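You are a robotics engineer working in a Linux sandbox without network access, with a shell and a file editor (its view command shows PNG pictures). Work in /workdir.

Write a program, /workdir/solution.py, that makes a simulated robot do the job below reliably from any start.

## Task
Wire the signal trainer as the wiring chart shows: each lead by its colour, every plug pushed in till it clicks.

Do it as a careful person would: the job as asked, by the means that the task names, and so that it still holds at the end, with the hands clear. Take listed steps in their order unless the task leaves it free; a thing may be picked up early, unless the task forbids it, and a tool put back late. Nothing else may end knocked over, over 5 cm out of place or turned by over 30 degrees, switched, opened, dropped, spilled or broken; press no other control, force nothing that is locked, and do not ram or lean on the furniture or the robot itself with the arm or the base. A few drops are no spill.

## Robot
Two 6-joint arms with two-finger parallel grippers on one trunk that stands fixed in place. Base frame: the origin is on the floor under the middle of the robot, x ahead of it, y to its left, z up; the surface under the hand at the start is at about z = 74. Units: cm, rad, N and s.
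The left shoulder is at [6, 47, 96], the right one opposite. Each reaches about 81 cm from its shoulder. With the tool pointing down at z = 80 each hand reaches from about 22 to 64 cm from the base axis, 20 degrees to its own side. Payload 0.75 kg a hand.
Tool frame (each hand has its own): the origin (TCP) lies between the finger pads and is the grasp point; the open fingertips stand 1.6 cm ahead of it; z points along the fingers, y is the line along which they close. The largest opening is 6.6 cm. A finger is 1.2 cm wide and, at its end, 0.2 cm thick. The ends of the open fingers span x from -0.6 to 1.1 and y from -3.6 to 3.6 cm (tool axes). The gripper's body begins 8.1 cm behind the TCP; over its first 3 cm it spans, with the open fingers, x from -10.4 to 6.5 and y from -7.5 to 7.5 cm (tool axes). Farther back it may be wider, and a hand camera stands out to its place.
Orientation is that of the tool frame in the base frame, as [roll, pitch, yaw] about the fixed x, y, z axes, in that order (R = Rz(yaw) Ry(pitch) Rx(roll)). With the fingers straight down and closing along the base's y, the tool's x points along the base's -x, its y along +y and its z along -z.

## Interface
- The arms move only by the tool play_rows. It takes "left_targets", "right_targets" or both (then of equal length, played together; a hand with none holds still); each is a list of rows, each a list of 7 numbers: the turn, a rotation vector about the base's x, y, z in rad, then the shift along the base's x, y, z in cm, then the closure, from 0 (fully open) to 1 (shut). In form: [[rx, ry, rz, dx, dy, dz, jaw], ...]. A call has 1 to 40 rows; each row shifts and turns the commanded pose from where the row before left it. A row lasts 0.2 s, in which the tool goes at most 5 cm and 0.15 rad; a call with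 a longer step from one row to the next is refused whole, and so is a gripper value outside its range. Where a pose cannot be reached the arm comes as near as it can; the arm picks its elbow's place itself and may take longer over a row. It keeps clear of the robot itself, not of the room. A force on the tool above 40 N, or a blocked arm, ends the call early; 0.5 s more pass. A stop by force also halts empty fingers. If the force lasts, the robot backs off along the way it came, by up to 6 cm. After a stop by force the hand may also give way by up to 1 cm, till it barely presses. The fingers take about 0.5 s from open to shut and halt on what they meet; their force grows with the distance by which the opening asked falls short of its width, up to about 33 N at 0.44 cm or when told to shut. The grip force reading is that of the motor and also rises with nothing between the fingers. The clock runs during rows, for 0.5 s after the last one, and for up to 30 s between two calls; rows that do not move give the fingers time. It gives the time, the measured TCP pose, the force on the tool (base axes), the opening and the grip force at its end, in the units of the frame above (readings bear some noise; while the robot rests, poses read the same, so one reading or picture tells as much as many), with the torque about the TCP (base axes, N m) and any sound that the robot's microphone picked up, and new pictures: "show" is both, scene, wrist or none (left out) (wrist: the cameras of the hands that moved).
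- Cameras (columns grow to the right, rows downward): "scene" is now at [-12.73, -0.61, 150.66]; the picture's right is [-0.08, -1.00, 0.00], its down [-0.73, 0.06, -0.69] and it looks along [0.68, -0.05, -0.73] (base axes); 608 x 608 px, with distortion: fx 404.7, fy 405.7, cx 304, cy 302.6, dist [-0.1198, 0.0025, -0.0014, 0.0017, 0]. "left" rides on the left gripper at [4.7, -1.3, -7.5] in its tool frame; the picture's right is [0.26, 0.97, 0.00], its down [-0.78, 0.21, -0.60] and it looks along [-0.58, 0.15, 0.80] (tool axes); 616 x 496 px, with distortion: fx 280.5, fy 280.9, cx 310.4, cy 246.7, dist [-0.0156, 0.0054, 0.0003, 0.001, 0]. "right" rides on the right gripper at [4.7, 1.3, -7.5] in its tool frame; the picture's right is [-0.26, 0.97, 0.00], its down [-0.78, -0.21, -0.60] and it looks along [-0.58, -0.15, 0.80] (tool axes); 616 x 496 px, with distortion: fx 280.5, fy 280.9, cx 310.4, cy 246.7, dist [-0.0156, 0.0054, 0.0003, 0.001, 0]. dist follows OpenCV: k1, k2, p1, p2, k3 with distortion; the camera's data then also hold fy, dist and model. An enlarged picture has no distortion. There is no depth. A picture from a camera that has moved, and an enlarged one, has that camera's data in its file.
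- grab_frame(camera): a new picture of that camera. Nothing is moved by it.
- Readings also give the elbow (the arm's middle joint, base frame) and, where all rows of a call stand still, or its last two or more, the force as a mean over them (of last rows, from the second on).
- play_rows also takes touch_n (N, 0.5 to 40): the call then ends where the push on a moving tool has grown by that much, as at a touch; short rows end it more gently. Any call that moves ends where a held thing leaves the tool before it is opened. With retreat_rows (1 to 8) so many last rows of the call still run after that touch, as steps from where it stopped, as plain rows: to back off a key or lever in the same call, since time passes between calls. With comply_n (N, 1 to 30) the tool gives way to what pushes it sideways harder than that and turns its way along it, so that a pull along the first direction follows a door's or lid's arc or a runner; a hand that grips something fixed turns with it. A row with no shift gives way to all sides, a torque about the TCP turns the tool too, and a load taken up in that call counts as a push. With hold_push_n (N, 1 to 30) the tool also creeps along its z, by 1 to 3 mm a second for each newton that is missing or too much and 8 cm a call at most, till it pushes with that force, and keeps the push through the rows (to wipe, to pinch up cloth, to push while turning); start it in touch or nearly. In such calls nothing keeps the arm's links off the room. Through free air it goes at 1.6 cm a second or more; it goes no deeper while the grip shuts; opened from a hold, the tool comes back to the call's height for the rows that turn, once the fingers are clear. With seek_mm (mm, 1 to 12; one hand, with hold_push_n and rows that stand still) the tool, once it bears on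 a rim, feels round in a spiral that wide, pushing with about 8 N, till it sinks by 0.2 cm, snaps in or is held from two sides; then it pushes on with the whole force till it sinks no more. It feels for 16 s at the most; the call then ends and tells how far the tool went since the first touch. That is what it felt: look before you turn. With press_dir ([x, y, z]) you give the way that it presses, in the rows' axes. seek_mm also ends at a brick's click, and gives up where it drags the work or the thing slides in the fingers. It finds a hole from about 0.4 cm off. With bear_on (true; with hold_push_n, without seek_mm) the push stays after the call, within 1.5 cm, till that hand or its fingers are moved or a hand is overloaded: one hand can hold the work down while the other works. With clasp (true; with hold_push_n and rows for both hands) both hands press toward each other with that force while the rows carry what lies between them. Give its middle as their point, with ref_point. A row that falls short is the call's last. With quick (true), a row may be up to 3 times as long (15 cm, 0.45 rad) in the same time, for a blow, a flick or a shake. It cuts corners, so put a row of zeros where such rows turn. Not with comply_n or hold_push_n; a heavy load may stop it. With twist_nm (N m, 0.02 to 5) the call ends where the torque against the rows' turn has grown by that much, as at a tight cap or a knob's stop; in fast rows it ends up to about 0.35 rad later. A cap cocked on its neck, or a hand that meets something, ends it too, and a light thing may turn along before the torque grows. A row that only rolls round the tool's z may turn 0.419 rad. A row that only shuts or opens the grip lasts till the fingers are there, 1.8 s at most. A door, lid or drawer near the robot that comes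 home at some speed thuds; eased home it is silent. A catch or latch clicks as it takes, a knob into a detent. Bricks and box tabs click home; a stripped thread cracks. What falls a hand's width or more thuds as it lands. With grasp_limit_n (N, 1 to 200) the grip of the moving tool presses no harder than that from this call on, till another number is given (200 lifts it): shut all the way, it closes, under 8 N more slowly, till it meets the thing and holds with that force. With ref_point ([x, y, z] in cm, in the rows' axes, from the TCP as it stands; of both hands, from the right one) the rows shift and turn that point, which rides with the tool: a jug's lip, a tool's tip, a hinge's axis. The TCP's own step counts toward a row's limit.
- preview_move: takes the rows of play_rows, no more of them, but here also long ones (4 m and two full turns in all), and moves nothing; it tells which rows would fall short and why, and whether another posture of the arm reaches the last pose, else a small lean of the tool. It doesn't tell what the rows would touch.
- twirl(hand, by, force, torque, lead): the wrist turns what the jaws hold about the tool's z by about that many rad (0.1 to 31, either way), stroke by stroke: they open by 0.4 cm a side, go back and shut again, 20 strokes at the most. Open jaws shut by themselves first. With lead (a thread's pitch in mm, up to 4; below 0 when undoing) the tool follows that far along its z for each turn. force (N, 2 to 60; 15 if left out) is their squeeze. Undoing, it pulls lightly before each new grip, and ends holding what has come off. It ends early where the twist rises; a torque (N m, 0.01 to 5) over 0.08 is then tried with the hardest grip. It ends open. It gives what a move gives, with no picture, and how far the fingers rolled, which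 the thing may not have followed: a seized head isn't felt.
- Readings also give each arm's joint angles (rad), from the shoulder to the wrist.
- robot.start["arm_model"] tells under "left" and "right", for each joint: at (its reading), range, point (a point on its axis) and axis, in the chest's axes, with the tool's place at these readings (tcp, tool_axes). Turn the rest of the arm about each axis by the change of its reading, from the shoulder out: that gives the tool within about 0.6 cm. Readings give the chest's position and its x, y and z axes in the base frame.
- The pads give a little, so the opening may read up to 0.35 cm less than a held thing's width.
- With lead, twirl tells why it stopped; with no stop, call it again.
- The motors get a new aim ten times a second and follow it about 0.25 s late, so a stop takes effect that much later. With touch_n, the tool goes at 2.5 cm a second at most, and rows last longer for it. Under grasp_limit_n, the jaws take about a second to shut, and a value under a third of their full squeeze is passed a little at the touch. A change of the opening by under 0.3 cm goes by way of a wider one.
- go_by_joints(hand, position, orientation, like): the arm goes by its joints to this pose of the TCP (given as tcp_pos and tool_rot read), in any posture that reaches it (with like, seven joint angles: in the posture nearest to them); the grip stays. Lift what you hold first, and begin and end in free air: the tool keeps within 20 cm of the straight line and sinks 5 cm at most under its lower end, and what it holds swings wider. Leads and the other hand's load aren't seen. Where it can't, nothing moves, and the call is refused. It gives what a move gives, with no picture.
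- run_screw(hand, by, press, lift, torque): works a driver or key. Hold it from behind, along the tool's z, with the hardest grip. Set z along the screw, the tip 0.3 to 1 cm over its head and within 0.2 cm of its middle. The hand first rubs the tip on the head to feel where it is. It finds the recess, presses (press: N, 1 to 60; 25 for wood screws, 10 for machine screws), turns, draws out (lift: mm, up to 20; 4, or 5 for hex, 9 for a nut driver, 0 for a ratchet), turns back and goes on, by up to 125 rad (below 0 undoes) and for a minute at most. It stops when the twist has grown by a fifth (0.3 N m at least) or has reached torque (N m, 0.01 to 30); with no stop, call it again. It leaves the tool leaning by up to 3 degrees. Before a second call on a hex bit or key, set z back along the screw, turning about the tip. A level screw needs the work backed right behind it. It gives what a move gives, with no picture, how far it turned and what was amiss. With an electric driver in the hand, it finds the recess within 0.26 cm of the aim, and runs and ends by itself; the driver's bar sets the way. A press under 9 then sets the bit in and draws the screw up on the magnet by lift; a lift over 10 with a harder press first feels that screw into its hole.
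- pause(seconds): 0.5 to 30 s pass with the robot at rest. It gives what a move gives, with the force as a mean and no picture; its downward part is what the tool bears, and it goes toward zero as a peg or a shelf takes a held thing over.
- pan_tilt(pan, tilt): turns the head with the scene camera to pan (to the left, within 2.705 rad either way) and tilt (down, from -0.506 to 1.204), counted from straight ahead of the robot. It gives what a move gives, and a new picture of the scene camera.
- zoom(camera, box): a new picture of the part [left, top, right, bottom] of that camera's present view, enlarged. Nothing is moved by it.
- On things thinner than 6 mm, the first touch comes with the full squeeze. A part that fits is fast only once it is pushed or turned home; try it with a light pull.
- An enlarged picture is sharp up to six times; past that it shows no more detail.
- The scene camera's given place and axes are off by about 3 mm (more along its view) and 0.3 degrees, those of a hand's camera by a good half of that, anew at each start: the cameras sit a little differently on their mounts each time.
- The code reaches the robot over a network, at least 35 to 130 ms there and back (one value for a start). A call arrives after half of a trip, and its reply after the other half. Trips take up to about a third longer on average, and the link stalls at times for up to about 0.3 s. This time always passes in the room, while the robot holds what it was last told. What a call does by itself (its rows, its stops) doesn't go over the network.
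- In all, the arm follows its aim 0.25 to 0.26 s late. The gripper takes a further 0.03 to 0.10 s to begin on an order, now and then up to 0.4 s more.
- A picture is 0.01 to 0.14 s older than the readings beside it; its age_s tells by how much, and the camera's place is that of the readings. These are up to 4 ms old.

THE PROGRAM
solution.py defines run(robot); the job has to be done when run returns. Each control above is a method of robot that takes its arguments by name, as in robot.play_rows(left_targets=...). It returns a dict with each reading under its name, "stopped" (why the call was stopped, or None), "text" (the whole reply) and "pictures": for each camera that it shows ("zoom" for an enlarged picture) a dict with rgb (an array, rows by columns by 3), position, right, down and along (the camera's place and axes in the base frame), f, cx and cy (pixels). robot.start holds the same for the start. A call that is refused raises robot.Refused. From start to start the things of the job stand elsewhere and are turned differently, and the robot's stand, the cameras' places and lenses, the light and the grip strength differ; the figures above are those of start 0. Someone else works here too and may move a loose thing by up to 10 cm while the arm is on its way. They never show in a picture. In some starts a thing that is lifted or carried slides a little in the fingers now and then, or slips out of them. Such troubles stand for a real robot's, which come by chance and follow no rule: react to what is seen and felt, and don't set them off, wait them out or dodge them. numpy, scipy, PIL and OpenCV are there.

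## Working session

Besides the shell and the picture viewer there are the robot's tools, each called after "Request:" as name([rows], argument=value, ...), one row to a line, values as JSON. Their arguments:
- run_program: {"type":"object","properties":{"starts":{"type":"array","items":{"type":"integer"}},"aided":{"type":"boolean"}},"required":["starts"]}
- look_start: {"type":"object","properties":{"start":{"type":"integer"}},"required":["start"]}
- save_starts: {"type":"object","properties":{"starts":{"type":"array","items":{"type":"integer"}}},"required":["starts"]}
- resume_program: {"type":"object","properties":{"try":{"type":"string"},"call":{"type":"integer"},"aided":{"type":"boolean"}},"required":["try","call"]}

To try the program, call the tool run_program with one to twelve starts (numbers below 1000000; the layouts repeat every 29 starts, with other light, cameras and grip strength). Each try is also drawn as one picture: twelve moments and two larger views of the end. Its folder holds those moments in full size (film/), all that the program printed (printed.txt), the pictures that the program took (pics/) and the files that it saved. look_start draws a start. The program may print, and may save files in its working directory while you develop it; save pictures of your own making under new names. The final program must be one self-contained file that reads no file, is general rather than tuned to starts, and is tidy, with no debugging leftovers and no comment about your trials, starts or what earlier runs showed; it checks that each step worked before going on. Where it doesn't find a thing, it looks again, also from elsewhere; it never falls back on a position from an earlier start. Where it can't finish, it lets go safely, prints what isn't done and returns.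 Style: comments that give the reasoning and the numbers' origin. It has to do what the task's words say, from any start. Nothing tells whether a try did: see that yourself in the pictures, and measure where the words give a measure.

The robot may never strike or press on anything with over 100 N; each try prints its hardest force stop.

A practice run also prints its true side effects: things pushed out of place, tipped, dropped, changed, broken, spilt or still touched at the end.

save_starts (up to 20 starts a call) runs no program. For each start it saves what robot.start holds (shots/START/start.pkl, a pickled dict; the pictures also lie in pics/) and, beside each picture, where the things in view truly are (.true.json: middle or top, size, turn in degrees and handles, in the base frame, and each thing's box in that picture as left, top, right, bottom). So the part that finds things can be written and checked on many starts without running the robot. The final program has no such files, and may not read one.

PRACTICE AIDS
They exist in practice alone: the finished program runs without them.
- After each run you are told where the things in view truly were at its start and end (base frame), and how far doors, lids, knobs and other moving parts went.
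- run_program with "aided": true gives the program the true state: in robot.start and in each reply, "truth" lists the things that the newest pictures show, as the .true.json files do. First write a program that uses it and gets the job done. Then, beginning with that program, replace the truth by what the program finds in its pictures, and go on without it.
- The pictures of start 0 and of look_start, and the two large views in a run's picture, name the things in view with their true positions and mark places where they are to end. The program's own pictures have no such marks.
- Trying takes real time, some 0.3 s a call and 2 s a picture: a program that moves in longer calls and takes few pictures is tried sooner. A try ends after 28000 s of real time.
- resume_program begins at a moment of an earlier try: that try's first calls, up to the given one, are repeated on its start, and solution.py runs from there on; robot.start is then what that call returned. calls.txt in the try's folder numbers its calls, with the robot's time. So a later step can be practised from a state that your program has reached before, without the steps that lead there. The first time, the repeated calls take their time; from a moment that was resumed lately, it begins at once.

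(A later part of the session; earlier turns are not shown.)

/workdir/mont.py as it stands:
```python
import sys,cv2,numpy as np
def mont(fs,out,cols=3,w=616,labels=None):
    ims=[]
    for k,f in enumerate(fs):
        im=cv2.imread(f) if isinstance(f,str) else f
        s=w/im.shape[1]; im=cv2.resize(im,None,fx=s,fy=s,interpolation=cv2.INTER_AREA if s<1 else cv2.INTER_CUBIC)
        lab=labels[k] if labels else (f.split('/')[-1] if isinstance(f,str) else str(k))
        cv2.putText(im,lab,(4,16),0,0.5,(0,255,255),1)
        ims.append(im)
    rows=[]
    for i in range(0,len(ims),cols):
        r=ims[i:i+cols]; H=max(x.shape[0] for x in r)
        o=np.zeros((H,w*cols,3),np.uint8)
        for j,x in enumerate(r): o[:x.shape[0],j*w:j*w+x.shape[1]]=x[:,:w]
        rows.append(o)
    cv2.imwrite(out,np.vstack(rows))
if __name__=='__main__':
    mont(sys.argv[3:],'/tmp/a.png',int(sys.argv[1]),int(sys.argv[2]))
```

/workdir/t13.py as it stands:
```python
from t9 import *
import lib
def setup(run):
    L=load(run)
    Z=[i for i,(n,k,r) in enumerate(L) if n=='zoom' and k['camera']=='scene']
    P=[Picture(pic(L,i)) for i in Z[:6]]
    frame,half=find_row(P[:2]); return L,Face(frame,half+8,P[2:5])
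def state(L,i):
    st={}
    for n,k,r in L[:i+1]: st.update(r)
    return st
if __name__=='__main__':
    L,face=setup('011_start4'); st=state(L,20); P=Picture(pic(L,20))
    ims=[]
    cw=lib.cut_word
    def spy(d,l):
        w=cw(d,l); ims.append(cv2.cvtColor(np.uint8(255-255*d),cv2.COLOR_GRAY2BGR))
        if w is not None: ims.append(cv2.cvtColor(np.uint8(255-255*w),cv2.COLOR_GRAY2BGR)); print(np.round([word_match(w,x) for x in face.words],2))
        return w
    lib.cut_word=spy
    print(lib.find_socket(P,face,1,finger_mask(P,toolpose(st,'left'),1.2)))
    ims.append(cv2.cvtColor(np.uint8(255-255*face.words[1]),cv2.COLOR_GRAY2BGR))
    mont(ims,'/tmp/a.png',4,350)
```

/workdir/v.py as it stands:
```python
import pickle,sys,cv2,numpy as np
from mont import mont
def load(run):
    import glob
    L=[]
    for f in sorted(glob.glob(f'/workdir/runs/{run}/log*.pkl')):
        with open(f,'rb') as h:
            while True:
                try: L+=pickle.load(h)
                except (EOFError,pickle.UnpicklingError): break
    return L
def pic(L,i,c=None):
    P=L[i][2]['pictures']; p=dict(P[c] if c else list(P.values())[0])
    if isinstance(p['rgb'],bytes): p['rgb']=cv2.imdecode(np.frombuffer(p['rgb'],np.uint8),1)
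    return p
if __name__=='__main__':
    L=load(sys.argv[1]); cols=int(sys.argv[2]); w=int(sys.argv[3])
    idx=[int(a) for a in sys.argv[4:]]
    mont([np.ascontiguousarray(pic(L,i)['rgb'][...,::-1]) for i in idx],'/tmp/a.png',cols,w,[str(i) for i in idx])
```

Request:
run_program(starts=[130,131,132,144,142,138,136,124,123,117])

```text
start 130: the program ran to its end; ended at 800 s after 535 calls; force stops 0; side effects: none; picture: runs/021_start130/film.png
truly, at the start (base frame, cm): yellow lead middle [24.0, 10.8, 74.3]; yellow plug middle [24.3, 32.8, 74.6], turned -51.0 degrees; yellow plug middle [23.3, -11.1, 74.6], turned -53.0 degrees; black lead middle [43.4, -7.3, 74.3]; black plug middle [44.6, 14.6, 74.6], turned -27.0 degrees; black plug middle [42.0, -29.2, 74.6], turned -91.0 degrees; red lead middle [33.8, -3.1, 74.3]; red plug middle [33.1, 18.9, 74.6], turned -92.0 degrees; red plug middle [34.1, -25.1, 74.6], turned -50.0 degrees; green lead middle [43.0, 10.2, 74.3]; green plug middle [42.6, 32.1, 74.6], turned -33.0 degrees; green plug middle [46.6, -11.2, 74.7], turned -71.0 degrees; blue lead middle [49.8, 10.4, 74.3]; blue plug middle [49.7, 32.4, 74.6], turned -62.0 degrees; blue plug middle [49.6, -11.6, 74.6], turned -67.0 degrees; flat card box lid flap middle [40.5, 42.2, 74.1], turned to 0.0 degrees (shut 90.0, open 0.0)
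truly, at the end (base frame, cm): yellow lead middle [40.8, 11.0, 75.8]; yellow plug middle [52.5, 9.3, 77.6], turned -86.0 degrees; yellow plug middle [52.4, 15.7, 77.6], turned -86.0 degrees; black lead middle [40.7, -17.4, 75.8]; black plug middle [52.5, -19.9, 77.6], turned -91.0 degrees; black plug middle [52.5, -13.5, 77.6], turned -148.0 degrees; red lead middle [42.1, 15.9, 75.7]; red plug middle [52.5, 4.8, 77.6], turned -91.0 degrees; red plug middle [52.5, 28.1, 77.6], turned -89.0 degrees; green lead middle [41.8, -16.0, 75.7]; green plug middle [52.5, -26.1, 77.6], turned -91.0 degrees; green plug middle [52.5, -4.5, 77.6], turned -90.0 degrees; blue lead middle [41.8, 10.5, 75.6]; blue plug middle [52.5, 0.3, 77.6], turned -90.0 degrees; blue plug middle [52.5, 21.9, 77.6], turned -90.0 degrees; solenoid coil middle [37.7, -39.8, 76.1], turned -93.0 degrees
truly, parts that move: flat card box lid flap turns from 90 (shut) to 0 (open) degrees: 0 at the start, 0 to 0 on the way, 0 at the end; flat card box right lid wing turns from 90 (shut) to 0 (open) degrees: 0 at the start, 0 to 0 on the way, 0 at the end
Setback: the black plug is not where the head saw it.
Setback: the black plug is not where the head saw it.
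Setback: the black plug is not where the head saw it.
Setback: the black plug is not where the head saw it.
Setback: the black plug is not where the head saw it.
Setback: the black plug is not where the head saw it.
Setback: the black plug is not where the head saw it.
All leads are wired.

start 131: the program ran to its end; ended at 736 s after 510 calls; force stops 0; side effects: none; picture: runs/021_start131/film.png
truly, at the start (base frame, cm): yellow lead middle [30.5, 0.5, 74.3]; yellow plug middle [26.0, 21.8, 74.6], turned 13.0 degrees; yellow plug middle [31.9, -21.4, 74.6], turned -53.0 degrees; black lead middle [29.1, 14.4, 74.4]; black plug middle [33.0, 35.4, 74.6], turned -137.0 degrees; black plug middle [27.4, -6.4, 74.6], turned -163.0 degrees; red lead middle [37.4, 2.3, 74.3]; red plug middle [37.2, 24.3, 74.6], turned -93.0 degrees; red plug middle [37.3, -19.7, 74.6], turned -51.0 degrees; green lead middle [45.7, 12.7, 74.3]; green plug middle [51.4, 34.0, 74.6], turned 94.0 degrees; green plug middle [39.8, -8.5, 74.6], turned -64.0 degrees; blue lead middle [49.3, 4.4, 74.3]; blue plug middle [48.5, 26.3, 74.7], turned -89.0 degrees; blue plug middle [49.7, -17.6, 74.6], turned -27.0 degrees; solenoid coil middle [37.7, -34.8, 76.1], turned -93.0 degrees
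truly, at the end (base frame, cm): yellow lead middle [40.7, 16.2, 75.8]; yellow plug middle [52.4, 14.3, 77.6], turned 60.0 degrees; yellow plug middle [52.5, 20.7, 77.6], turned -84.0 degrees; black lead middle [40.6, -12.3, 75.9]; black plug middle [52.5, -14.9, 77.6], turned -100.0 degrees; black plug middle [52.5, -8.5, 77.6], turned -87.0 degrees; red lead middle [42.1, 20.8, 75.7]; red plug middle [52.5, 9.8, 77.6], turned -89.0 degrees; red plug middle [52.5, 33.1, 77.6], turned -87.0 degrees; green lead middle [41.7, -10.7, 75.7]; green plug middle [52.5, -21.1, 77.6], turned -93.0 degrees; green plug middle [52.5, 0.5, 77.6], turned -90.0 degrees; blue lead middle [41.9, 15.2, 75.7]; blue plug middle [52.5, 5.3, 77.6], turned -89.0 degrees; blue plug middle [52.5, 26.9, 77.6], turned -87.0 degrees; silencer middle [32.0, -50.5, 77.4], turned 90.0 degrees
truly, parts that move: flat card box lid flap turns from 90 (shut) to 0 (open) degrees: 0 at the start, 0 to 0 on the way, 0 at the end
All leads are wired.

start 132: the program ran to its end; ended at 811 s after 555 calls; force stops 0; side effects: none; picture: runs/021_start132/film.png
truly, at the start (base frame, cm): yellow lead middle [27.4, -24.1, 74.3]; yellow plug middle [26.5, -2.1, 74.6], turned -48.0 degrees; yellow plug middle [28.0, -46.0, 74.6], turned -50.0 degrees; black lead middle [39.4, -18.4, 74.4]; black plug middle [31.2, 1.6, 74.6], turned -21.0 degrees; black plug middle [43.4, -39.9, 74.6], turned -33.0 degrees; red lead middle [35.1, -13.1, 74.3]; red plug middle [35.5, 8.7, 74.6], turned -87.0 degrees; red plug middle [33.6, -34.9, 74.6], turned -65.0 degrees; green lead middle [46.6, 0.6, 74.3]; green plug middle [40.4, 21.7, 74.6], turned -47.0 degrees; green plug middle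 [52.5, -20.6, 74.6], turned -44.0 degrees; blue lead middle [48.3, -19.3, 74.3]; blue plug middle [45.2, 2.5, 74.6], turned -55.0 degrees; blue plug middle [51.0, -41.1, 74.6], turned -59.0 degrees; flat card box lid flap middle [40.5, 32.2, 74.1], turned to 0.0 degrees (shut 90.0, open 0.0)
truly, at the end (base frame, cm): yellow lead middle [40.7, 1.8, 75.8]; yellow plug middle [52.5, -0.8, 77.6], turned 91.0 degrees; yellow plug middle [52.5, 5.7, 77.6], turned -90.0 degrees; black lead middle [40.6, -25.3, 76.0]; black plug middle [52.5, -29.9, 77.6], turned 90.0 degrees; black plug middle [52.5, -23.5, 77.6], turned 90.0 degrees; red lead middle [42.0, 5.8, 75.7]; red plug middle [52.4, -5.2, 77.6], turned -90.0 degrees; red plug middle [52.5, 18.1, 77.6], turned -89.0 degrees; green lead middle [41.7, -25.2, 76.2]; green plug middle [52.4, -36.1, 77.6], turned 90.0 degrees; green plug middle [52.5, -14.5, 77.6], turned 69.0 degrees; blue lead middle [41.8, 0.5, 75.7]; blue plug middle [52.5, 11.9, 77.6], turned 84.0 degrees; blue plug middle [52.4, -9.7, 77.6], turned -93.0 degrees; flat card box right lid wing middle [29.8, 41.7, 74.1], turned to 0.0 degrees (shut 90.0, open 0.0)
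truly, parts that move: flat card box lid flap turns from 90 (shut) to 0 (open) degrees: 0 at the start, 0 to 0 on the way, 0 at the end; flat card box right lid wing turns from 90 (shut) to 0 (open) degrees: 0 at the start, 0 to 0 on the way, 0 at the end
Setback: another lead came up on the green plug.
All leads are wired.

start 144: the program ran to its end; ended at 789 s after 525 calls; force stops 0; side effects: none; picture: runs/021_start144/film.png
truly, at the start (base frame, cm): yellow lead middle [25.8, -15.8, 74.3]; yellow plug middle [27.6, 6.1, 74.6], turned -55.0 degrees; yellow plug middle [23.7, -37.7, 74.6], turned -57.0 degrees; black lead middle [29.7, -5.5, 74.3]; black plug middle [30.9, 16.4, 74.6], turned -67.0 degrees; black plug middle [28.2, -27.5, 74.6], turned -64.0 degrees; red lead middle [39.2, -19.1, 74.3]; red plug middle [38.5, 2.9, 74.6], turned -85.0 degrees; red plug middle [39.7, -41.1, 74.6], turned -47.0 degrees; green lead middle [47.8, -6.9, 74.4]; green plug middle [43.0, 14.5, 74.6], turned 8.0 degrees; green plug middle [50.3, -28.7, 74.6], turned -120.0 degrees; blue lead middle [44.7, -9.7, 74.3]; blue plug middle [49.1, 11.3, 74.6], turned -109.0 degrees; blue plug middle [41.0, -30.6, 74.6], turned -107.0 degrees; solenoid coil middle [47.7, -49.9, 76.1], turned -88.0 degrees
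truly, at the end (base frame, cm): yellow lead middle [40.7, 1.9, 75.8]; yellow plug middle [52.5, -0.8, 77.6], turned 91.0 degrees; yellow plug middle [52.5, 5.7, 77.6], turned -90.0 degrees; black lead middle [40.8, -28.2, 75.9]; black plug middle [52.5, -29.9, 77.6], turned -93.0 degrees; black plug middle [52.5, -23.5, 77.6], turned 90.0 degrees; red lead middle [42.1, 6.0, 75.9]; red plug middle [52.5, 18.1, 77.6], turned 93.0 degrees; red plug middle [52.5, -5.2, 77.6], turned -93.0 degrees; green lead middle [41.7, -26.1, 75.7]; green plug middle [52.5, -36.1, 77.6], turned -88.0 degrees; green plug middle [52.5, -14.5, 77.6], turned 91.0 degrees; blue lead middle [41.8, 0.6, 75.7]; blue plug middle [52.4, 11.9, 77.6], turned -94.0 degrees; blue plug middle [52.5, -9.7, 77.6], turned -92.0 degrees; flat card box right lid wing middle [29.8, 41.7, 74.1], turned to 0.0 degrees (shut 90.0, open 0.0)
truly, parts that move: flat card box right lid wing turns from 90 (shut) to 0 (open) degrees: 0 at the start, 0 to 0 on the way, 0 at the end; flat card box lid flap turns from 90 (shut) to 0 (open) degrees: 0 at the start, 0 to 0 on the way, 0 at the end
All leads are wired.

start 142: the program ran to its end; ended at 969 s after 616 calls; force stops 0; side effects: none; picture: runs/021_start142/film.png
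truly, at the start (base frame, cm): yellow lead middle [29.7, 6.8, 74.3]; yellow plug middle [30.7, 28.6, 74.6], turned -62.0 degrees; yellow plug middle [28.0, -14.9, 74.6], turned -73.0 degrees; black lead middle [29.2, 0.2, 74.4]; black plug middle [26.1, 22.0, 74.6], turned -10.0 degrees; black plug middle [32.7, -21.5, 74.6], turned -111.0 degrees; red lead middle [44.4, -13.6, 74.4]; red plug middle [38.4, 7.1, 74.7], turned -65.0 degrees; red plug middle [46.8, -35.3, 74.6], turned -40.0 degrees; green lead middle [42.2, -3.8, 74.3]; green plug middle [41.5, 18.0, 74.6], turned -65.0 degrees; green plug middle [42.2, -25.6, 74.6], turned -75.0 degrees; blue lead middle [49.9, 6.2, 74.3]; blue plug middle [53.0, 28.0, 74.6], turned -55.0 degrees; blue plug middle [46.6, -15.5, 74.6], turned -44.0 degrees; solenoid coil middle [37.7, -44.8, 76.1], turned -93.0 degrees
truly, at the end (base frame, cm): yellow lead middle [40.6, 8.7, 76.3]; yellow plug middle [52.5, 4.3, 77.6], turned -88.0 degrees; yellow plug middle [52.5, 10.7, 77.6], turned 89.0 degrees; black lead middle [40.6, -20.4, 76.0]; black plug middle [52.5, -24.9, 77.6], turned -92.0 degrees; black plug middle [52.5, -18.5, 77.6], turned 89.0 degrees; red lead middle [42.1, 10.3, 76.4]; red plug middle [52.5, -0.2, 77.6], turned -92.0 degrees; red plug middle [52.4, 23.1, 77.6], turned -90.0 degrees; green lead middle [41.7, -20.4, 75.7]; green plug middle [52.5, -31.1, 77.6], turned -91.0 degrees; green plug middle [52.5, -9.5, 77.6], turned -89.0 degrees; blue lead middle [41.6, 6.4, 76.4]; blue plug middle [52.5, -4.7, 77.6], turned -90.0 degrees; blue plug middle [52.4, 16.9, 77.6], turned 90.0 degrees; solenoid coil middle [37.7, -44.8, 76.1], turned -93.0 degrees
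truly, parts that move: flat card box right lid wing turns from 90 (shut) to 0 (open) degrees: 0 at the start, 0 to 0 on the way, 0 at the end; flat card box lid flap turns from 90 (shut) to 0 (open) degrees: 0 at the start, 0 to 0 on the way, 0 at the end
Setback: the red plug is not where the head saw it.
All leads are wired.

start 138: the program ran to its end; ended at 731 s after 495 calls; force stops 0; side effects: none; picture: runs/021_start138/film.png
truly, at the start (base frame, cm): yellow lead middle [30.1, -12.4, 74.3]; yellow plug middle [27.6, 9.5, 74.6], turned -36.0 degrees; yellow plug middle [32.3, -34.3, 74.6], turned -42.0 degrees; black lead middle [32.3, 5.6, 74.3]; black plug middle [32.2, 27.6, 74.6], turned -55.0 degrees; black plug middle [32.1, -16.4, 74.6], turned -56.0 degrees; red lead middle [39.5, -13.4, 74.3]; red plug middle [35.3, 7.8, 74.6], turned -76.0 degrees; red plug middle [40.3, -35.3, 74.6], turned -62.0 degrees; green lead middle [40.8, -4.5, 74.6]; green plug middle [39.6, 17.4, 74.6], turned -167.0 degrees; green plug middle [37.8, -26.3, 74.6], turned -14.0 degrees; blue lead middle [44.1, 2.9, 74.3]; blue plug middle [44.3, 24.9, 74.6], turned -54.0 degrees; blue plug middle [43.6, -19.1, 74.6], turned -65.0 degrees; flat card box lid flap middle [40.5, 37.2, 74.1], turned to 0.0 degrees (shut 90.0, open 0.0)
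truly, at the end (base frame, cm): yellow lead middle [40.7, 6.3, 75.7]; yellow plug middle [52.5, 4.3, 77.6], turned -89.0 degrees; yellow plug middle [52.5, 10.7, 77.6], turned 93.0 degrees; black lead middle [40.7, -22.6, 75.9]; black plug middle [52.5, -24.9, 77.6], turned -94.0 degrees; black plug middle [52.5, -18.5, 77.6], turned 90.0 degrees; red lead middle [42.0, 10.7, 76.2]; red plug middle [52.5, -0.1, 77.6], turned -91.0 degrees; red plug middle [52.5, 23.1, 77.6], turned -88.0 degrees; green lead middle [41.7, -19.7, 76.1]; green plug middle [52.4, -31.1, 77.6], turned 89.0 degrees; green plug middle [52.5, -9.5, 77.6], turned 90.0 degrees; blue lead middle [41.7, 5.5, 75.7]; blue plug middle [52.5, -4.7, 77.6], turned -90.0 degrees; blue plug middle [52.5, 16.9, 77.6], turned -90.0 degrees; solenoid coil middle [37.7, -44.8, 76.1], turned -93.0 degrees
truly, parts that move: flat card box lid flap turns from 90 (shut) to 0 (open) degrees: 0 at the start, 0 to 0 on the way, -0 at the end; flat card box right lid wing turns from 90 (shut) to 0 (open) degrees: 0 at the start, 0 to 0 on the way, 0 at the end
All leads are wired.

start 136: the program ran to its end; ended at 763 s after 495 calls; force stops 0; side effects: patch black a on the floor; patch black b on the floor; picture: runs/021_start136/film.png
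truly, at the start (base frame, cm): yellow lead middle [30.0, -0.9, 74.4]; yellow plug middle [27.5, 20.7, 74.6], turned -21.0 degrees; yellow plug middle [31.6, -22.5, 74.6], turned -166.0 degrees; black lead middle [32.0, 12.7, 74.4]; black plug middle [30.1, 34.5, 74.6], turned -167.0 degrees; black plug middle [32.1, -9.1, 74.6], turned 40.0 degrees; red lead middle [36.2, 4.8, 74.3]; red plug middle [36.9, 26.8, 74.6], turned -95.0 degrees; red plug middle [35.2, -17.1, 74.6], turned -54.0 degrees; green lead middle [45.7, 18.6, 74.3]; green plug middle [42.1, 40.2, 74.6], turned -48.0 degrees; green plug middle [48.8, -3.2, 74.6], turned -47.0 degrees; blue lead middle [51.6, 7.9, 74.3]; blue plug middle [52.0, 29.9, 74.6], turned 74.0 degrees; blue plug middle [50.0, -14.2, 74.6], turned 108.0 degrees; solenoid coil middle [37.7, -34.8, 76.1], turned -93.0 degrees
truly, at the end (base frame, cm): yellow lead middle [40.8, 15.9, 76.1]; yellow plug middle [52.5, 14.3, 77.6], turned 109.0 degrees; yellow plug middle [52.5, 20.7, 77.6], turned 90.0 degrees; red lead middle [42.0, 20.8, 75.8]; red plug middle [52.5, 9.8, 77.6], turned -91.0 degrees; red plug middle [52.5, 33.1, 77.6], turned -88.0 degrees; green lead middle [44.3, -13.3, 76.0]; green plug middle [52.5, 0.5, 77.6], turned -89.0 degrees; green plug middle [52.5, -21.1, 77.6], turned 95.0 degrees; blue lead middle [41.8, 15.3, 75.7]; blue plug middle [52.5, 5.3, 77.6], turned -89.0 degrees; blue plug middle [52.5, 26.9, 77.6], turned -88.0 degrees; silencer middle [32.0, -50.5, 77.4], turned 90.0 degrees; solenoid coil middle [37.7, -40.8, 76.1], turned -86.0 degrees; blue elbow middle [31.4, -55.0, 76.4], turned -90.0 degrees; solenoid coil middle [37.7, -34.8, 76.1], turned -93.0 degrees
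truly, parts that move: flat card box lid flap turns from 90 (shut) to 0 (open) degrees: 0 at the start, 0 to 0 on the way, 0 at the end
Setback: the black plug is not where the head saw it.
Giving up: no plug is in reach.
Not done: these leads still have a plug out: black.

start 124: the program ran to its end; ended at 757 s after 529 calls; force stops 0; side effects: none; picture: runs/021_start124/film.png
truly, at the start (base frame, cm): yellow lead middle [29.4, 0.9, 74.4]; yellow plug middle [27.7, 22.8, 74.7], turned -84.0 degrees; yellow plug middle [30.4, -21.0, 74.6], turned 28.0 degrees; black lead middle [28.5, 15.9, 74.3]; black plug middle [26.2, 37.8, 74.6], turned -4.0 degrees; black plug middle [30.6, -5.9, 74.7], turned -83.0 degrees; red lead middle [37.8, 10.2, 74.3]; red plug middle [38.0, 32.2, 74.6], turned -94.0 degrees; red plug middle [37.3, -11.8, 74.6], turned -52.0 degrees; green lead middle [42.6, 5.0, 74.3]; green plug middle [42.0, 27.0, 74.6], turned -62.0 degrees; green plug middle [42.8, -17.0, 74.6], turned -59.0 degrees; blue lead middle [50.4, 2.9, 74.3]; blue plug middle [50.5, 24.9, 74.6], turned -63.0 degrees; blue plug middle [50.0, -19.1, 74.6], turned -67.0 degrees; solenoid coil middle [37.7, -34.8, 76.1], turned -93.0 degrees
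truly, at the end (base frame, cm): yellow lead middle [40.8, 16.1, 75.9]; yellow plug middle [52.5, 14.3, 77.6], turned 65.0 degrees; yellow plug middle [52.5, 20.7, 77.6], turned -81.0 degrees; black lead middle [40.7, -12.5, 75.8]; black plug middle [52.5, -14.9, 77.6], turned 106.0 degrees; black plug middle [52.5, -8.5, 77.6], turned -90.0 degrees; red lead middle [42.1, 20.8, 75.8]; red plug middle [52.5, 9.8, 77.6], turned -81.0 degrees; red plug middle [52.5, 33.1, 77.6], turned -87.0 degrees; green lead middle [41.7, -10.7, 75.6]; green plug middle [52.5, -21.1, 77.5], turned -76.0 degrees; green plug middle [52.5, 0.5, 77.6], turned -90.0 degrees; blue lead middle [41.8, 15.5, 75.7]; blue plug middle [52.5, 5.3, 77.6], turned -88.0 degrees; blue plug middle [52.5, 26.9, 77.6], turned -89.0 degrees; silencer middle [32.0, -50.5, 77.4], turned 90.0 degrees
truly, parts that move: flat card box lid flap turns from 90 (shut) to 0 (open) degrees: 0 at the start, 0 to 0 on the way, 0 at the end
All leads are wired.

start 123: the program ran to its end; ended at 743 s after 520 calls; force stops 0; side effects: none; picture: runs/021_start123/film.png
truly, at the start (base frame, cm): yellow lead middle [24.5, 12.2, 74.3]; yellow plug middle [23.5, 34.1, 74.6], turned -47.0 degrees; yellow plug middle [25.1, -9.8, 74.6], turned -50.0 degrees; black lead middle [34.4, 9.3, 74.3]; black plug middle [35.8, 31.2, 74.6], turned 26.0 degrees; black plug middle [32.8, -12.7, 74.7], turned -93.0 degrees; red lead middle [33.0, -5.5, 74.4]; red plug middle [34.4, 16.4, 74.7], turned -95.0 degrees; red plug middle [31.5, -27.4, 74.6], turned -36.0 degrees; green lead middle [41.6, -2.9, 74.3]; green plug middle [42.4, 19.1, 74.6], turned -66.0 degrees; green plug middle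 [40.4, -24.9, 74.6], turned -63.0 degrees; blue lead middle [46.3, -8.6, 74.3]; blue plug middle [45.5, 13.4, 74.6], turned -61.0 degrees; blue plug middle [46.7, -30.6, 74.6], turned -65.0 degrees; solenoid coil middle [37.7, -39.8, 76.1], turned -93.0 degrees
truly, at the end (base frame, cm): yellow lead middle [40.8, 11.4, 75.7]; yellow plug middle [52.5, 9.3, 77.6], turned -88.0 degrees; yellow plug middle [52.5, 15.7, 77.6], turned -92.0 degrees; black lead middle [40.6, -17.5, 75.9]; black plug middle [52.5, -19.9, 77.6], turned -98.0 degrees; black plug middle [52.5, -13.5, 77.6], turned 77.0 degrees; red lead middle [42.6, 17.7, 76.6]; red plug middle [52.5, 28.1, 77.6], turned 90.0 degrees; red plug middle [52.5, 4.8, 77.6], turned -90.0 degrees; green lead middle [41.7, -15.8, 75.8]; green plug middle [52.5, -26.1, 77.6], turned -93.0 degrees; green plug middle [52.5, -4.5, 77.6], turned -91.0 degrees; blue lead middle [41.8, 10.2, 75.6]; blue plug middle [52.5, 0.3, 77.5], turned -86.0 degrees; blue plug middle [52.5, 21.9, 77.6], turned -89.0 degrees; solenoid coil middle [37.7, -39.8, 76.1], turned -93.0 degrees
truly, parts that move: flat card box right lid wing turns from 90 (shut) to 0 (open) degrees: 0 at the start, 0 to 0 on the way, 0 at the end; flat card box lid flap turns from 90 (shut) to 0 (open) degrees: 0 at the start, 0 to 0 on the way, 0 at the end
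All leads are wired.

start 117: the program ran to its end; ended at 723 s after 510 calls; force stops 0; side effects: none; picture: runs/021_start117/film.png
truly, at the start (base frame, cm): yellow lead middle [25.7, -2.5, 74.3]; yellow plug middle [27.6, 19.5, 74.6], turned -55.0 degrees; yellow plug middle [23.5, -24.3, 74.6], turned -57.0 degrees; black lead middle [37.1, -6.7, 74.3]; black plug middle [31.6, 14.4, 74.6], turned -37.0 degrees; black plug middle [40.2, -28.4, 74.6], turned -55.0 degrees; red lead middle [35.9, -5.6, 74.4]; red plug middle [36.2, 15.9, 74.6], turned 29.0 degrees; red plug middle [33.5, -27.2, 74.6], turned -147.0 degrees; green lead middle [45.8, 10.1, 74.3]; green plug middle [47.1, 32.1, 74.6], turned -61.0 degrees; green plug middle [44.2, -11.8, 74.6], turned -57.0 degrees; blue lead middle [50.2, -7.4, 74.3]; blue plug middle [50.6, 14.6, 74.6], turned -51.0 degrees; blue plug middle [51.6, -29.3, 74.6], turned -56.0 degrees; solenoid coil middle [37.7, -39.8, 76.1], turned -93.0 degrees
truly, at the end (base frame, cm): yellow lead middle [40.8, 11.1, 75.9]; yellow plug middle [52.5, 9.3, 77.6], turned -88.0 degrees; yellow plug middle [52.5, 15.7, 77.6], turned -83.0 degrees; black lead middle [40.7, -17.3, 75.8]; black plug middle [52.5, -19.9, 77.6], turned -99.0 degrees; black plug middle [52.5, -13.5, 77.6], turned -96.0 degrees; red lead middle [42.0, 15.9, 75.7]; red plug middle [52.5, 4.8, 77.6], turned -90.0 degrees; red plug middle [52.4, 28.1, 77.6], turned -95.0 degrees; green lead middle [41.8, -15.9, 75.7]; green plug middle [52.5, -26.1, 77.6], turned -91.0 degrees; green plug middle [52.5, -4.5, 77.6], turned -90.0 degrees; blue lead middle [41.7, 10.5, 75.6]; blue plug middle [52.5, 0.3, 77.6], turned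 -90.0 degrees; blue plug middle [52.4, 21.9, 77.6], turned -89.0 degrees; solenoid coil middle [37.7, -39.8, 76.1], turned -93.0 degrees
truly, parts that move: flat card box right lid wing turns from 90 (shut) to 0 (open) degrees: 0 at the start, 0 to 0 on the way, 0 at the end; flat card box lid flap turns from 90 (shut) to 0 (open) degrees: 0 at the start, 0 to 0 on the way, 0 at the end
All leads are wired.
```

```bash
cd /workdir; grep -E "PLAN|SETBACK|HEARD|track" runs/021_start136/trace.txt | cut -c1-190; python3 sc.py 3 021_start136
```

```text
[11] PLAN Relay blue [52.38 29.5  74.65] 90.0 left [1.   0.   0.35 0.   0.  ] cost 3.42 [41.37 17.69 74.65] 34.3 0.0
[36] PLAN Direct blue [40.62 22.25 74.65] 90.0 left [1.   0.49 0.   0.   0.  ] cost 0.79 5 0.17
[36]   track [41. 28. 87.] [ 40.  26. 128.] [ 42.  39. 123.] [42.  5. 90.] [0.   0.11 0.   0.  ]
[87] PLAN Relay blue [35.25 28.25 74.65] 60.0 left [ 0.   0.   0.  -2.7  0. ] cost 2.33 [41.37 19.19 74.65] 34.3 0.0
[113] PLAN Direct blue [41.88 19.25 74.65] 30.0 left [1.   0.49 0.   0.   0.  ] cost 0.35 1 -0.17
[155] PLAN Direct red [37.12 26.38 74.65] 90.0 left [1.   0.49 0.   0.   0.  ] cost 0.96 4 0.09
[155]   track [37. 32. 87.] [ 36.  30. 128.] [ 42.  36. 122.] [42.  4. 92.] [0.   0.   0.   0.14]
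[200] PLAN Direct red [33.5  28.25 74.65] 50.0 left [1.   0.49 0.   0.   0.  ] cost 0.75 0 -0.26
[243] PLAN Direct green [42.38 39.62 74.65] 100.0 left [1.   0.49 0.   0.   0.  ] cost 10.12 6 0.35
[243]   track [42. 45. 87.] [ 41.  36. 128.] [ 45.  40. 122.] [45.  6. 91.] [0 0 0 0]
[291] PLAN Relay green [40.25 28.75 74.65] 50.0 left [ 1.    0.26  0.   -2.7   0.  ] cost 3.78 [39.35 -6.11 74.65] -5.8 0.31
[317] PLAN Direct green [39.38 -5.88 74.65] -30.0 right [1.   0.49 0.   0.   0.  ] cost 0.98 10 0.09
[364] PLAN Direct yellow [28.   20.38 74.65] 90.0 left [1.   0.49 0.   0.   0.  ] cost 0.26 3 0.0
[364]   track [28. 26. 87.] [ 33.  24. 128.] [ 42.  40. 123.] [42.  8. 93.] [0.   0.14 0.   0.04]
[382] HEARD thud, thud
[412] PLAN Direct yellow [33.25 29.   74.65] 50.0 left [1.   0.49 0.   0.   0.  ] cost 0.13 2 -0.09
[470] PLAN Relay black [ 18.88 -19.88  74.65] -100.0 right [ 0.    0.26  0.35 -3.5   0.  ] cost 8.57 [ 37.34 -13.55  74.65] -34.4 0.0
[472] SETBACK the black plug is not where the head saw it
```

View /tmp/a.png

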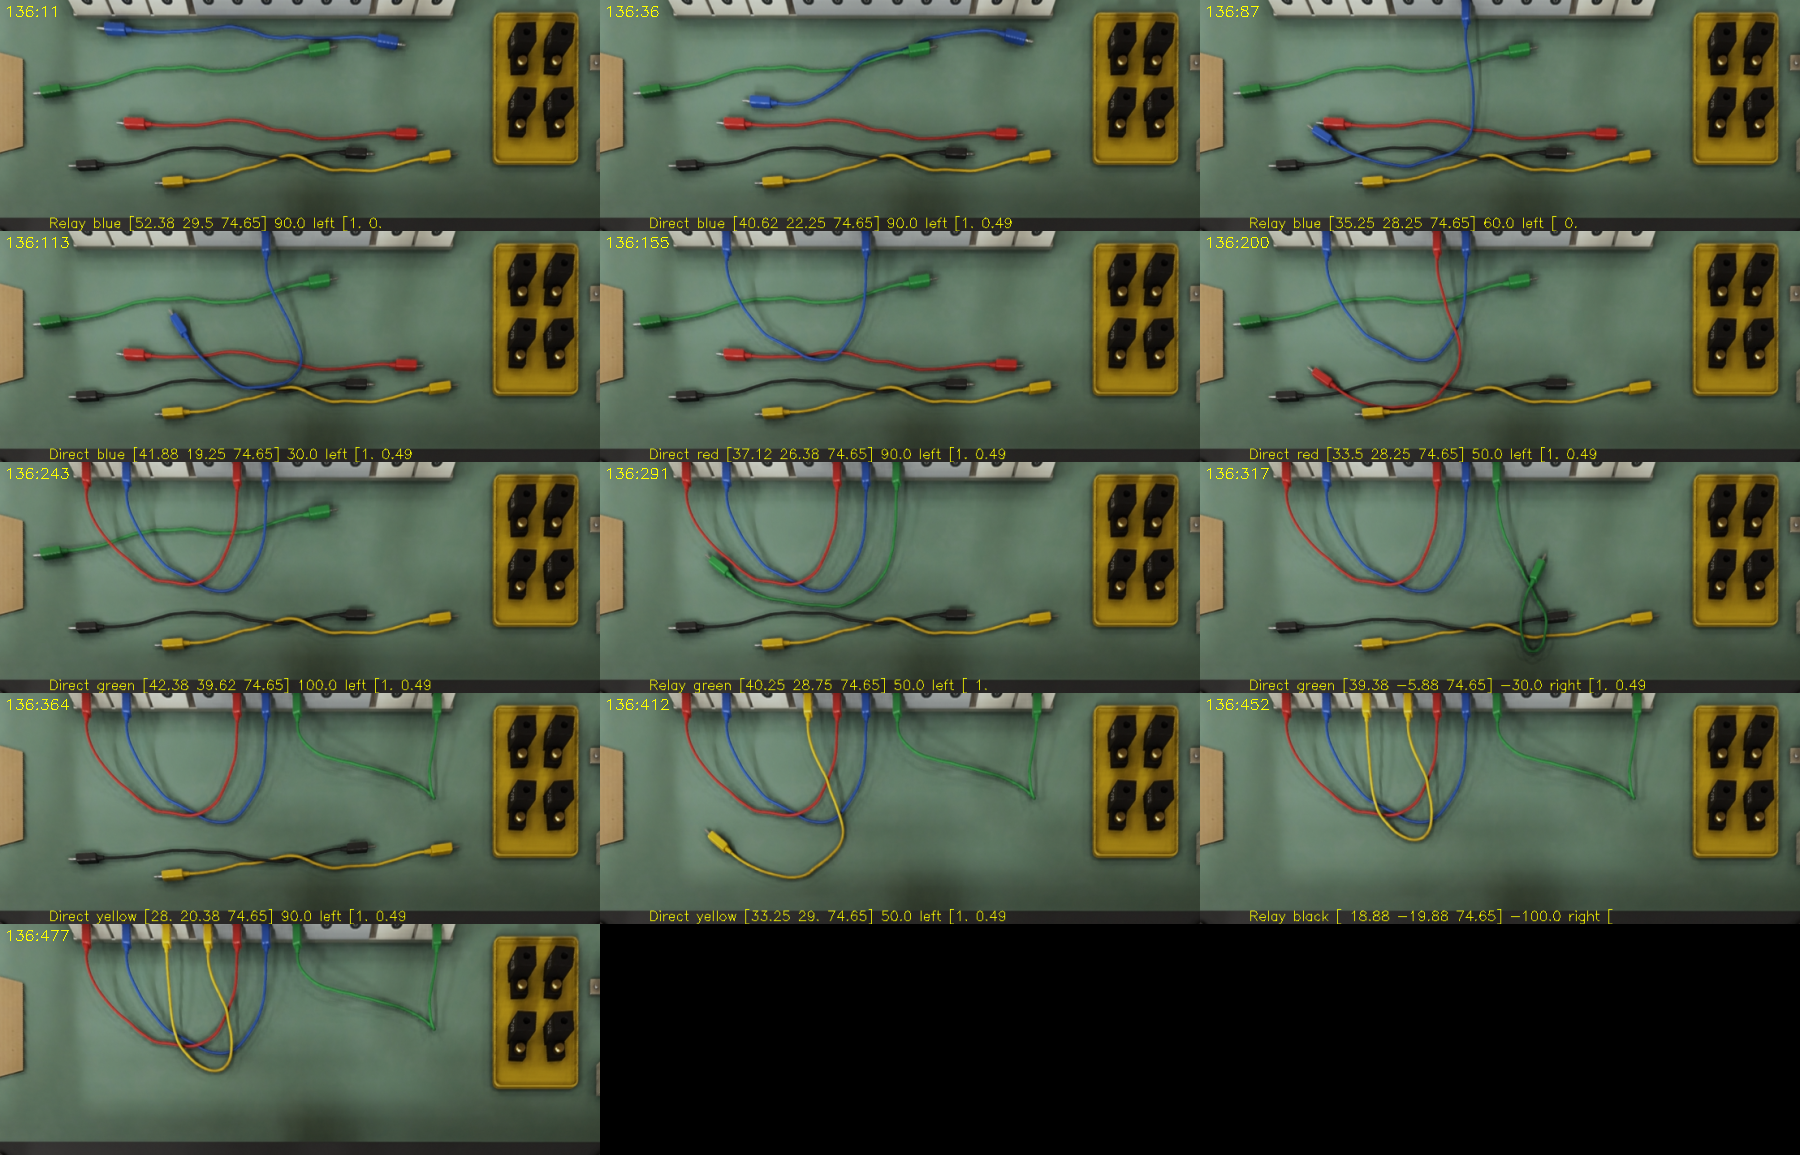

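```bash
cd /workdir && cat t33.py t46.py; python3 - <<'E'
from v import *
L=load('021_start136')
for i in range(360,385): print(i,L[i][0],L[i][1].get('camera',''),L[i][2].get('heard',''),L[i][2].get('left_tcp_pos'),L[i][2].get('left_ft_force'))
a=pic(L,363)['rgb']; b=pic(L,364)['rgb']; print(a.shape,b.shape)
mont([np.ascontiguousarray(x[...,::-1]) for x in (a,b,pic(L,366)['rgb'])],'/tmp/a.png',3,620)
E
```

```text
# planner at a logged moment: all steps with costs.  usage: t33.py RUN idx...
from t13 import *
import lib,time,re
WIR={'red':(0,4),'blue':(1,5),'yellow':(2,3),'green':(6,10),'black':(8,9)}
def filled_at(run,i):
    f={}
    for l in open(f'runs/{run}/trace.txt'):
        m=re.match(r'\[(\d+)\]\s+seated (\d+) (\w+)',l)
        if m and int(m[1])==i: f[int(m[2])]=m[3]
    return f
def planner_at(run,L,face,i):
    rb=R(); rb.start=L[0][2]; job=Job(rb); job.face=face; job.filled=filled_at(run,i); job.room=Room(face,job.filled); job.wiring=WIR
    job.link.state.update(state(L,i))
    bench=job.map_bench([Picture(pic(L,i-1)),Picture(pic(L,i))]); sockets=job.open_sockets()
    plugs={c:[p for s,p in job.loose_plugs(bench,c,0.5)[:len(sockets[c])]] for c in sockets}
    return job,Planner(job.arms,face,job.room,bench,[]),plugs,sockets
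if __name__=='__main__':
    run=sys.argv[1]; L,face=setup(run)
    for i in map(int,sys.argv[2:]):
        job,pl,plugs,sockets=planner_at(run,L,face,i)
        print('==',i,job.filled)
        for c in plugs:
            pair=sockets[c]
            for k in pair: print(' ',c,k,'ways',[(round(w[0],2),w[1].side,round(w[2],2)) for w in pl.socket_ways(k)],'laying',[round(pl.laying(c,w[1],k,[o for o in pair if o!=k][0])[0],2) for w in pl.socket_ways(k)] if len(pair)>1 else '')
            for p in plugs[c]:
                print('   plug',p.p,angles(p)[2],'holds',[[round(h[0],2) for h in pl.holds(a,c,p,[True],[PLUG_IN_PITCH],(0,-0.7))[:2]] for a in job.arms])
                for k in pair:
                    ds=sorted(pl.direct(c,p,k,next((o for o in pair if o!=k),None)),key=first)
                    if ds: print('      direct',k,ds[0].arm.side,round(ds[0].cost,2))
from lib import *
import pickle,sys
M=pickle.load(open('/tmp/maps.pkl','rb')); ims=[]
for run,(rgb,known,like,low,eye,plugs) in M.items():
    b=BenchMap.__new__(BenchMap); b.rgb=np.float32(rgb); b.known=known; b.like={c:l/255 for c,l in like.items()}; b.low=low; b.eye=eye
    x,y=np.meshgrid(np.arange(16,60,b.CELL),np.arange(-58,58,b.CELL)); b.points=np.stack([x,y,0*x+LYING],-1)
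    b.dark_lines=ramp(ink(b.rgb.max(-1), 0.9 / b.CELL), 0.3, 0.45) * known
    flag=[]
    for c in plugs:
        P=[Pose(*p) for p in plugs[c]]
        if len(P)<2: flag.append(c+'?'); continue
        d=np.linalg.norm(b.followed(c,P[0])-P[1].p,axis=1).min()
        if d>4: flag.append(c)
    print(run[9:],int(run[9:])%29,flag,end=' | ')
    if run[9:] in sys.argv[1:]:
        im=np.zeros(rgb.shape,np.uint8)
        for c,v in dict(black=(255,255,255),red=(0,0,255),blue=(255,80,0),green=(0,200,0),yellow=(0,220,220)).items(): im[b.core(c)>0]=v
        f=lambda im: np.ascontiguousarray(im.transpose(1,0,2)[::-1,::-1][40:-25,120:-140])
        im=np.hstack([f(im),f(np.uint8(np.clip(rgb[...,::-1]*1.3,0,255)))]); cv2.putText(im,run[9:]+str(flag),(5,20),0,0.6,(255,0,255),2); ims.append(im)
if ims: cv2.imwrite('/tmp/a.png',np.vstack(ims))
360 play_rows   [30.11, 41.8, 101.72] [0.6, -1.1, -0.8]
361 play_rows   [30.11, 41.8, 101.72] [0.3, -0.7, 0.1]
362 play_rows   [30.11, 41.8, 101.73] [1.2, -0.5, -0.7]
363 zoom scene  None None
364 zoom scene  None None
365 play_rows   [27.71, 19.58, 83.76] [-4.8, 8.2, 0.4]
366 grab_frame left  None None
367 play_rows   [27.99, 20.0, 78.8] [1.4, -2.0, 4.0]
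368 zoom left  None None
369 play_rows   [27.57, 19.57, 77.71] [1.2, -3.2, 2.8]
370 play_rows   [27.7, 19.77, 77.5] [1.1, -2.4, 4.2]
371 play_rows   [27.66, 19.68, 77.0] [-5.1, 6.8, 4.1]
372 play_rows   [27.59, 19.58, 76.73] [-3.1, 4.7, 4.0]
373 play_rows   [27.82, 19.68, 76.27] [-3.1, 5.3, 4.6]
374 play_rows   [27.62, 19.84, 75.84] [-4.7, 7.8, 3.8]
375 play_rows   [27.67, 19.67, 75.67] [-5.2, 9.2, 10.0]
376 play_rows   [27.68, 19.66, 75.67] [-4.6, 7.2, 3.7]
377 zoom left  None None
378 play_rows   [27.67, 19.59, 75.65] [-2.8, 3.6, 1.0]
379 play_rows   [27.73, 19.44, 78.89] [6.3, -8.6, -7.0]
380 zoom left  None None
381 zoom left  None None
382 play_rows  thud, thud [42.27, 39.18, 122.31] [-1.8, 0.0, 2.1]
383 play_rows   [42.24, 8.08, 91.6] [-6.7, 11.4, -0.6]
384 play_rows   [47.89, 15.72, 85.16] [0.5, -2.2, 4.4]
(608, 608, 3) (608, 608, 3)
```

View /tmp/a.png

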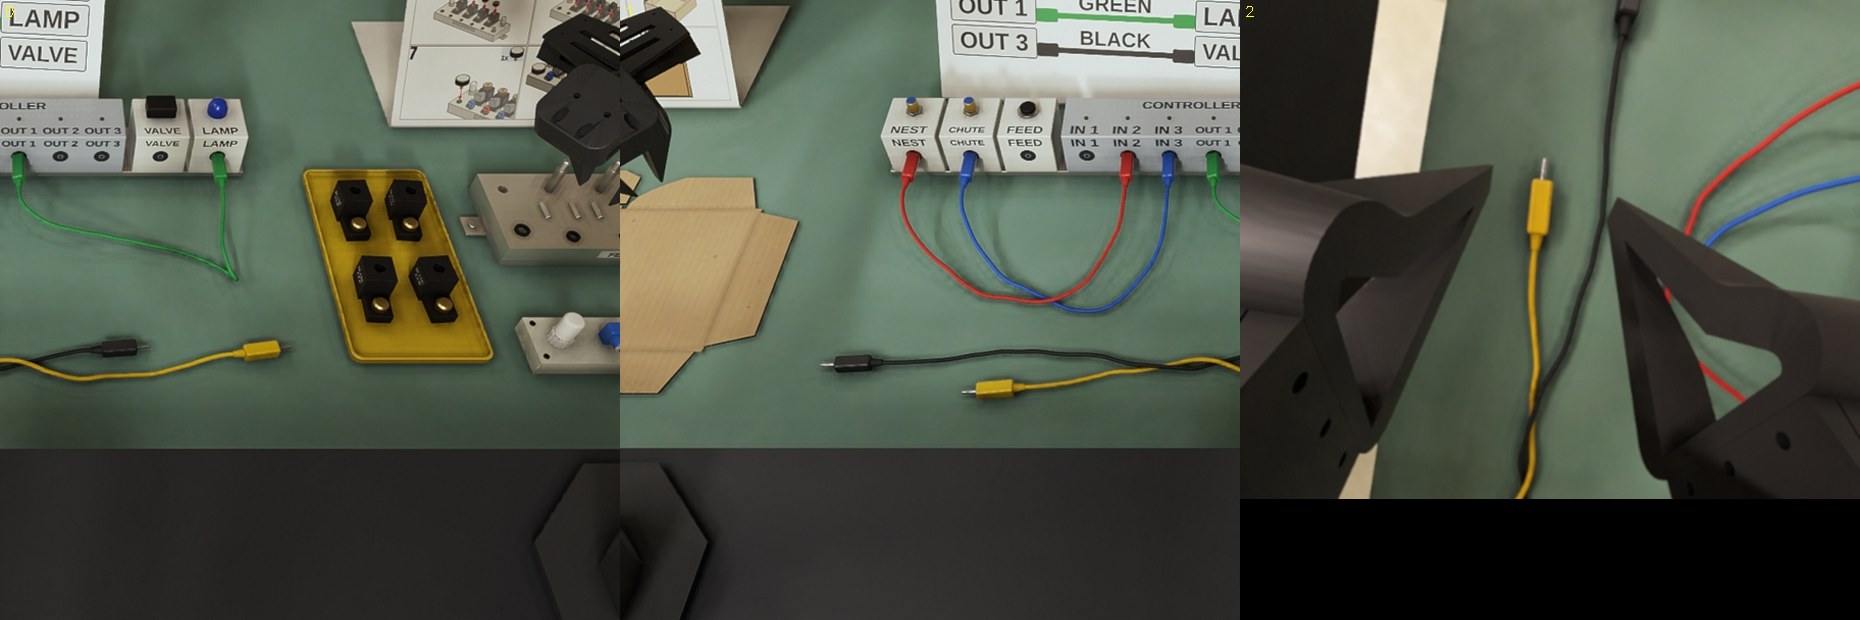

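```bash
cd /workdir && sed -n '378,386p' runs/021_start136/calls.txt | cut -c1-150; cat > x2.py <<'E'
from v import *
L=load('021_start136'); rows=L[382][1]['left_targets']; print(len(rows))
open('solution.py','w').write(f'''
import cv2,numpy as np
ROWS={rows!r}
def run(robot):
    for k in range(0,len(ROWS),3):
        r=robot.play_rows(left_targets=ROWS[k:k+3],show="scene"); print(k,r["left_tcp_pos"],r.get("heard"))
''')
E
python3 x2.py
```

```text
378 560.7 s play_rows
379 561.8 s play_rows
380 561.9 s zoom
381 562.1 s zoom
382 570.9 s play_rows
383 576.2 s play_rows
384 578.2 s play_rows
385 578.2 s zoom
386 581.5 s play_rows
40
```

Request:
resume_program(try="021_start136", call=381)

```text
start 136: the program ran to its end; ended at 575 s after 14 calls; force stops 2, the hardest at 40 N; side effects: none; picture: runs/022_start136/film.png
truly, at the start (base frame, cm): yellow lead middle [30.0, -0.9, 74.4]; yellow plug middle [27.5, 20.7, 74.6], turned -21.0 degrees; yellow plug middle [31.6, -22.5, 74.6], turned -166.0 degrees; black lead middle [32.0, 12.7, 74.4]; black plug middle [30.1, 34.5, 74.6], turned -167.0 degrees; black plug middle [32.1, -9.1, 74.6], turned 40.0 degrees; red lead middle [36.2, 4.8, 74.3]; red plug middle [36.9, 26.8, 74.6], turned -95.0 degrees; red plug middle [35.2, -17.1, 74.6], turned -54.0 degrees; green lead middle [45.7, 18.6, 74.3]; green plug middle [42.1, 40.2, 74.6], turned -48.0 degrees; green plug middle [48.8, -3.2, 74.6], turned -47.0 degrees; blue lead middle [51.6, 7.9, 74.3]; blue plug middle [52.0, 29.9, 74.6], turned 74.0 degrees; blue plug middle [50.0, -14.2, 74.6], turned 108.0 degrees; solenoid coil middle [37.7, -34.8, 76.1], turned -93.0 degrees
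truly, at the end (base frame, cm): yellow lead middle [30.0, -0.9, 74.4]; yellow plug middle [27.4, 20.7, 74.6], turned -30.0 degrees; yellow plug middle [31.6, -22.5, 74.6], turned -169.0 degrees; black lead middle [32.0, 12.7, 74.4]; black plug middle [30.1, 34.5, 74.6], turned -148.0 degrees; black plug middle [32.1, -9.1, 74.6], turned 40.0 degrees; red lead middle [36.2, 4.9, 74.3]; red plug middle [36.8, 26.9, 74.6], turned 126.0 degrees; red plug middle [35.2, -17.1, 74.6], turned 74.0 degrees; green lead middle [45.6, 18.5, 74.3]; green plug middle [42.1, 40.2, 74.6], turned -32.0 degrees; green plug middle [48.7, -3.2, 74.6], turned 133.0 degrees; blue lead middle [35.7, 11.2, 75.4]; blue plug middle [52.5, 5.3, 77.6], turned -94.0 degrees; blue plug middle [34.7, 28.6, 74.7], turned 56.0 degrees; silencer middle [32.0, -50.5, 77.4], turned 90.0 degrees
truly, parts that move: flat card box lid flap turns from 90 (shut) to 0 (open) degrees: 0 at the start, 0 to 0 on the way, 0 at the end
0 [25.78, 19.69, 83.59] None
3 [26.09, 22.78, 87.72] None
6 [26.37, 23.55, 91.2] None
9 [26.97, 23.23, 96.94] None
12 [27.86, 22.81, 102.73] None
15 [28.68, 22.7, 108.54] None
18 [29.6, 22.21, 114.28] None
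21 [30.3, 21.82, 120.14] None
24 [31.07, 21.65, 126.24] None
27 [31.87, 22.07, 129.03] None
30 [34.65, 26.88, 127.6] None
33 [37.42, 31.61, 125.9] None
36 [39.84, 36.52, 124.54] None
39 [40.23, 37.25, 124.26] None
```

```bash
cd /workdir && python3 t46.py 2>&1 | tail -5 | cut -c1-3000; ls /tmp/maps.pkl; grep -l maps.pkl t*.py; cat sc.py
```

```text
1 1 ['black'] | 10 10 ['green'] | 11 11 ['green', 'black'] | 12 12 ['blue'] | 14 14 ['black'] | 16 16 ['red'] | 18 18 [] | 6 6 ['yellow'] | 8 8 ['yellow', 'black'] | 9 9 ['blue'] | 44 15 ['yellow', 'green'] | 45 16 ['red', 'green'] | 46 17 [] | 48 19 [] | 49 20 ['yellow', 'black'] | 51 22 ['red'] | 52 23 [] | 53 24 [] | 54 25 ['yellow'] | 58 0 ['green'] | 60 2 [] | 61 3 [] | 62 4 ['red', 'green'] | 63 5 ['green'] | 65 7 ['red', 'black'] | 71 13 [] | 79 21 ['red'] | 84 26 ['yellow', 'green', 'black'] | 85 27 ['red'] | 101 14 ['black'] | 102 15 ['yellow', 'green'] | 103 16 ['red', 'green'] | 104 17 [] | 105 18 [] | 106 19 [] | 107 20 ['yellow', 'black'] | 115 28 ['blue'] | 
/tmp/maps.pkl
t44.py
t45.py
t46.py
# top views (bench map from the head pictures) before each plan, and at the end: sc.py COLS RUN[:i,j] ...
from v import *
from lib import *
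import sys
cols=int(sys.argv[1]); ims=[];names=[]
for arg in sys.argv[2:]:
    run,*want=arg.split(':'); want=[int(a) for a in want[0].split(',')] if want else []
    L=load(run); T=[l.rstrip() for l in open(f'runs/{run}/trace.txt') if l.startswith('[')]
    S=[j for j in range(10,len(L)) if L[j][0]=='zoom' and L[j][1]['camera']=='scene' and L[j-1][0]=='zoom' and L[j-1][1]['camera']=='scene' and (j+1==len(L) or L[j+1][0]!='zoom')]
    for n,i in enumerate(S):
        if want and n not in want and n-len(S) not in want: continue
        plan=[m for m in T if 'PLAN' in m and int(m[1:m.index(']')])>=i][:1]
        y,x=np.meshgrid(-np.arange(-48,48,0.13),-np.arange(-57,-20,0.13)); P=np.stack([x,y,np.full_like(x,LYING)],-1)
        im=np.zeros(P.shape,np.uint8)
        for j in (i-1,i):
            c,s=Picture(pic(L,j)).sample(P); im[s]=c[s]
        im=np.ascontiguousarray(im[...,::-1])
        if plan: cv2.putText(im,' '.join(plan[0].split()[2:11]),(60,280),0,0.55,(0,255,255),1)
        ims.append(im); names.append(f'{run[9:]}:{i}')
mont(ims,'/tmp/a.png',cols,{1:738,2:738,3:600,4:470,5:390}[cols],names)
```

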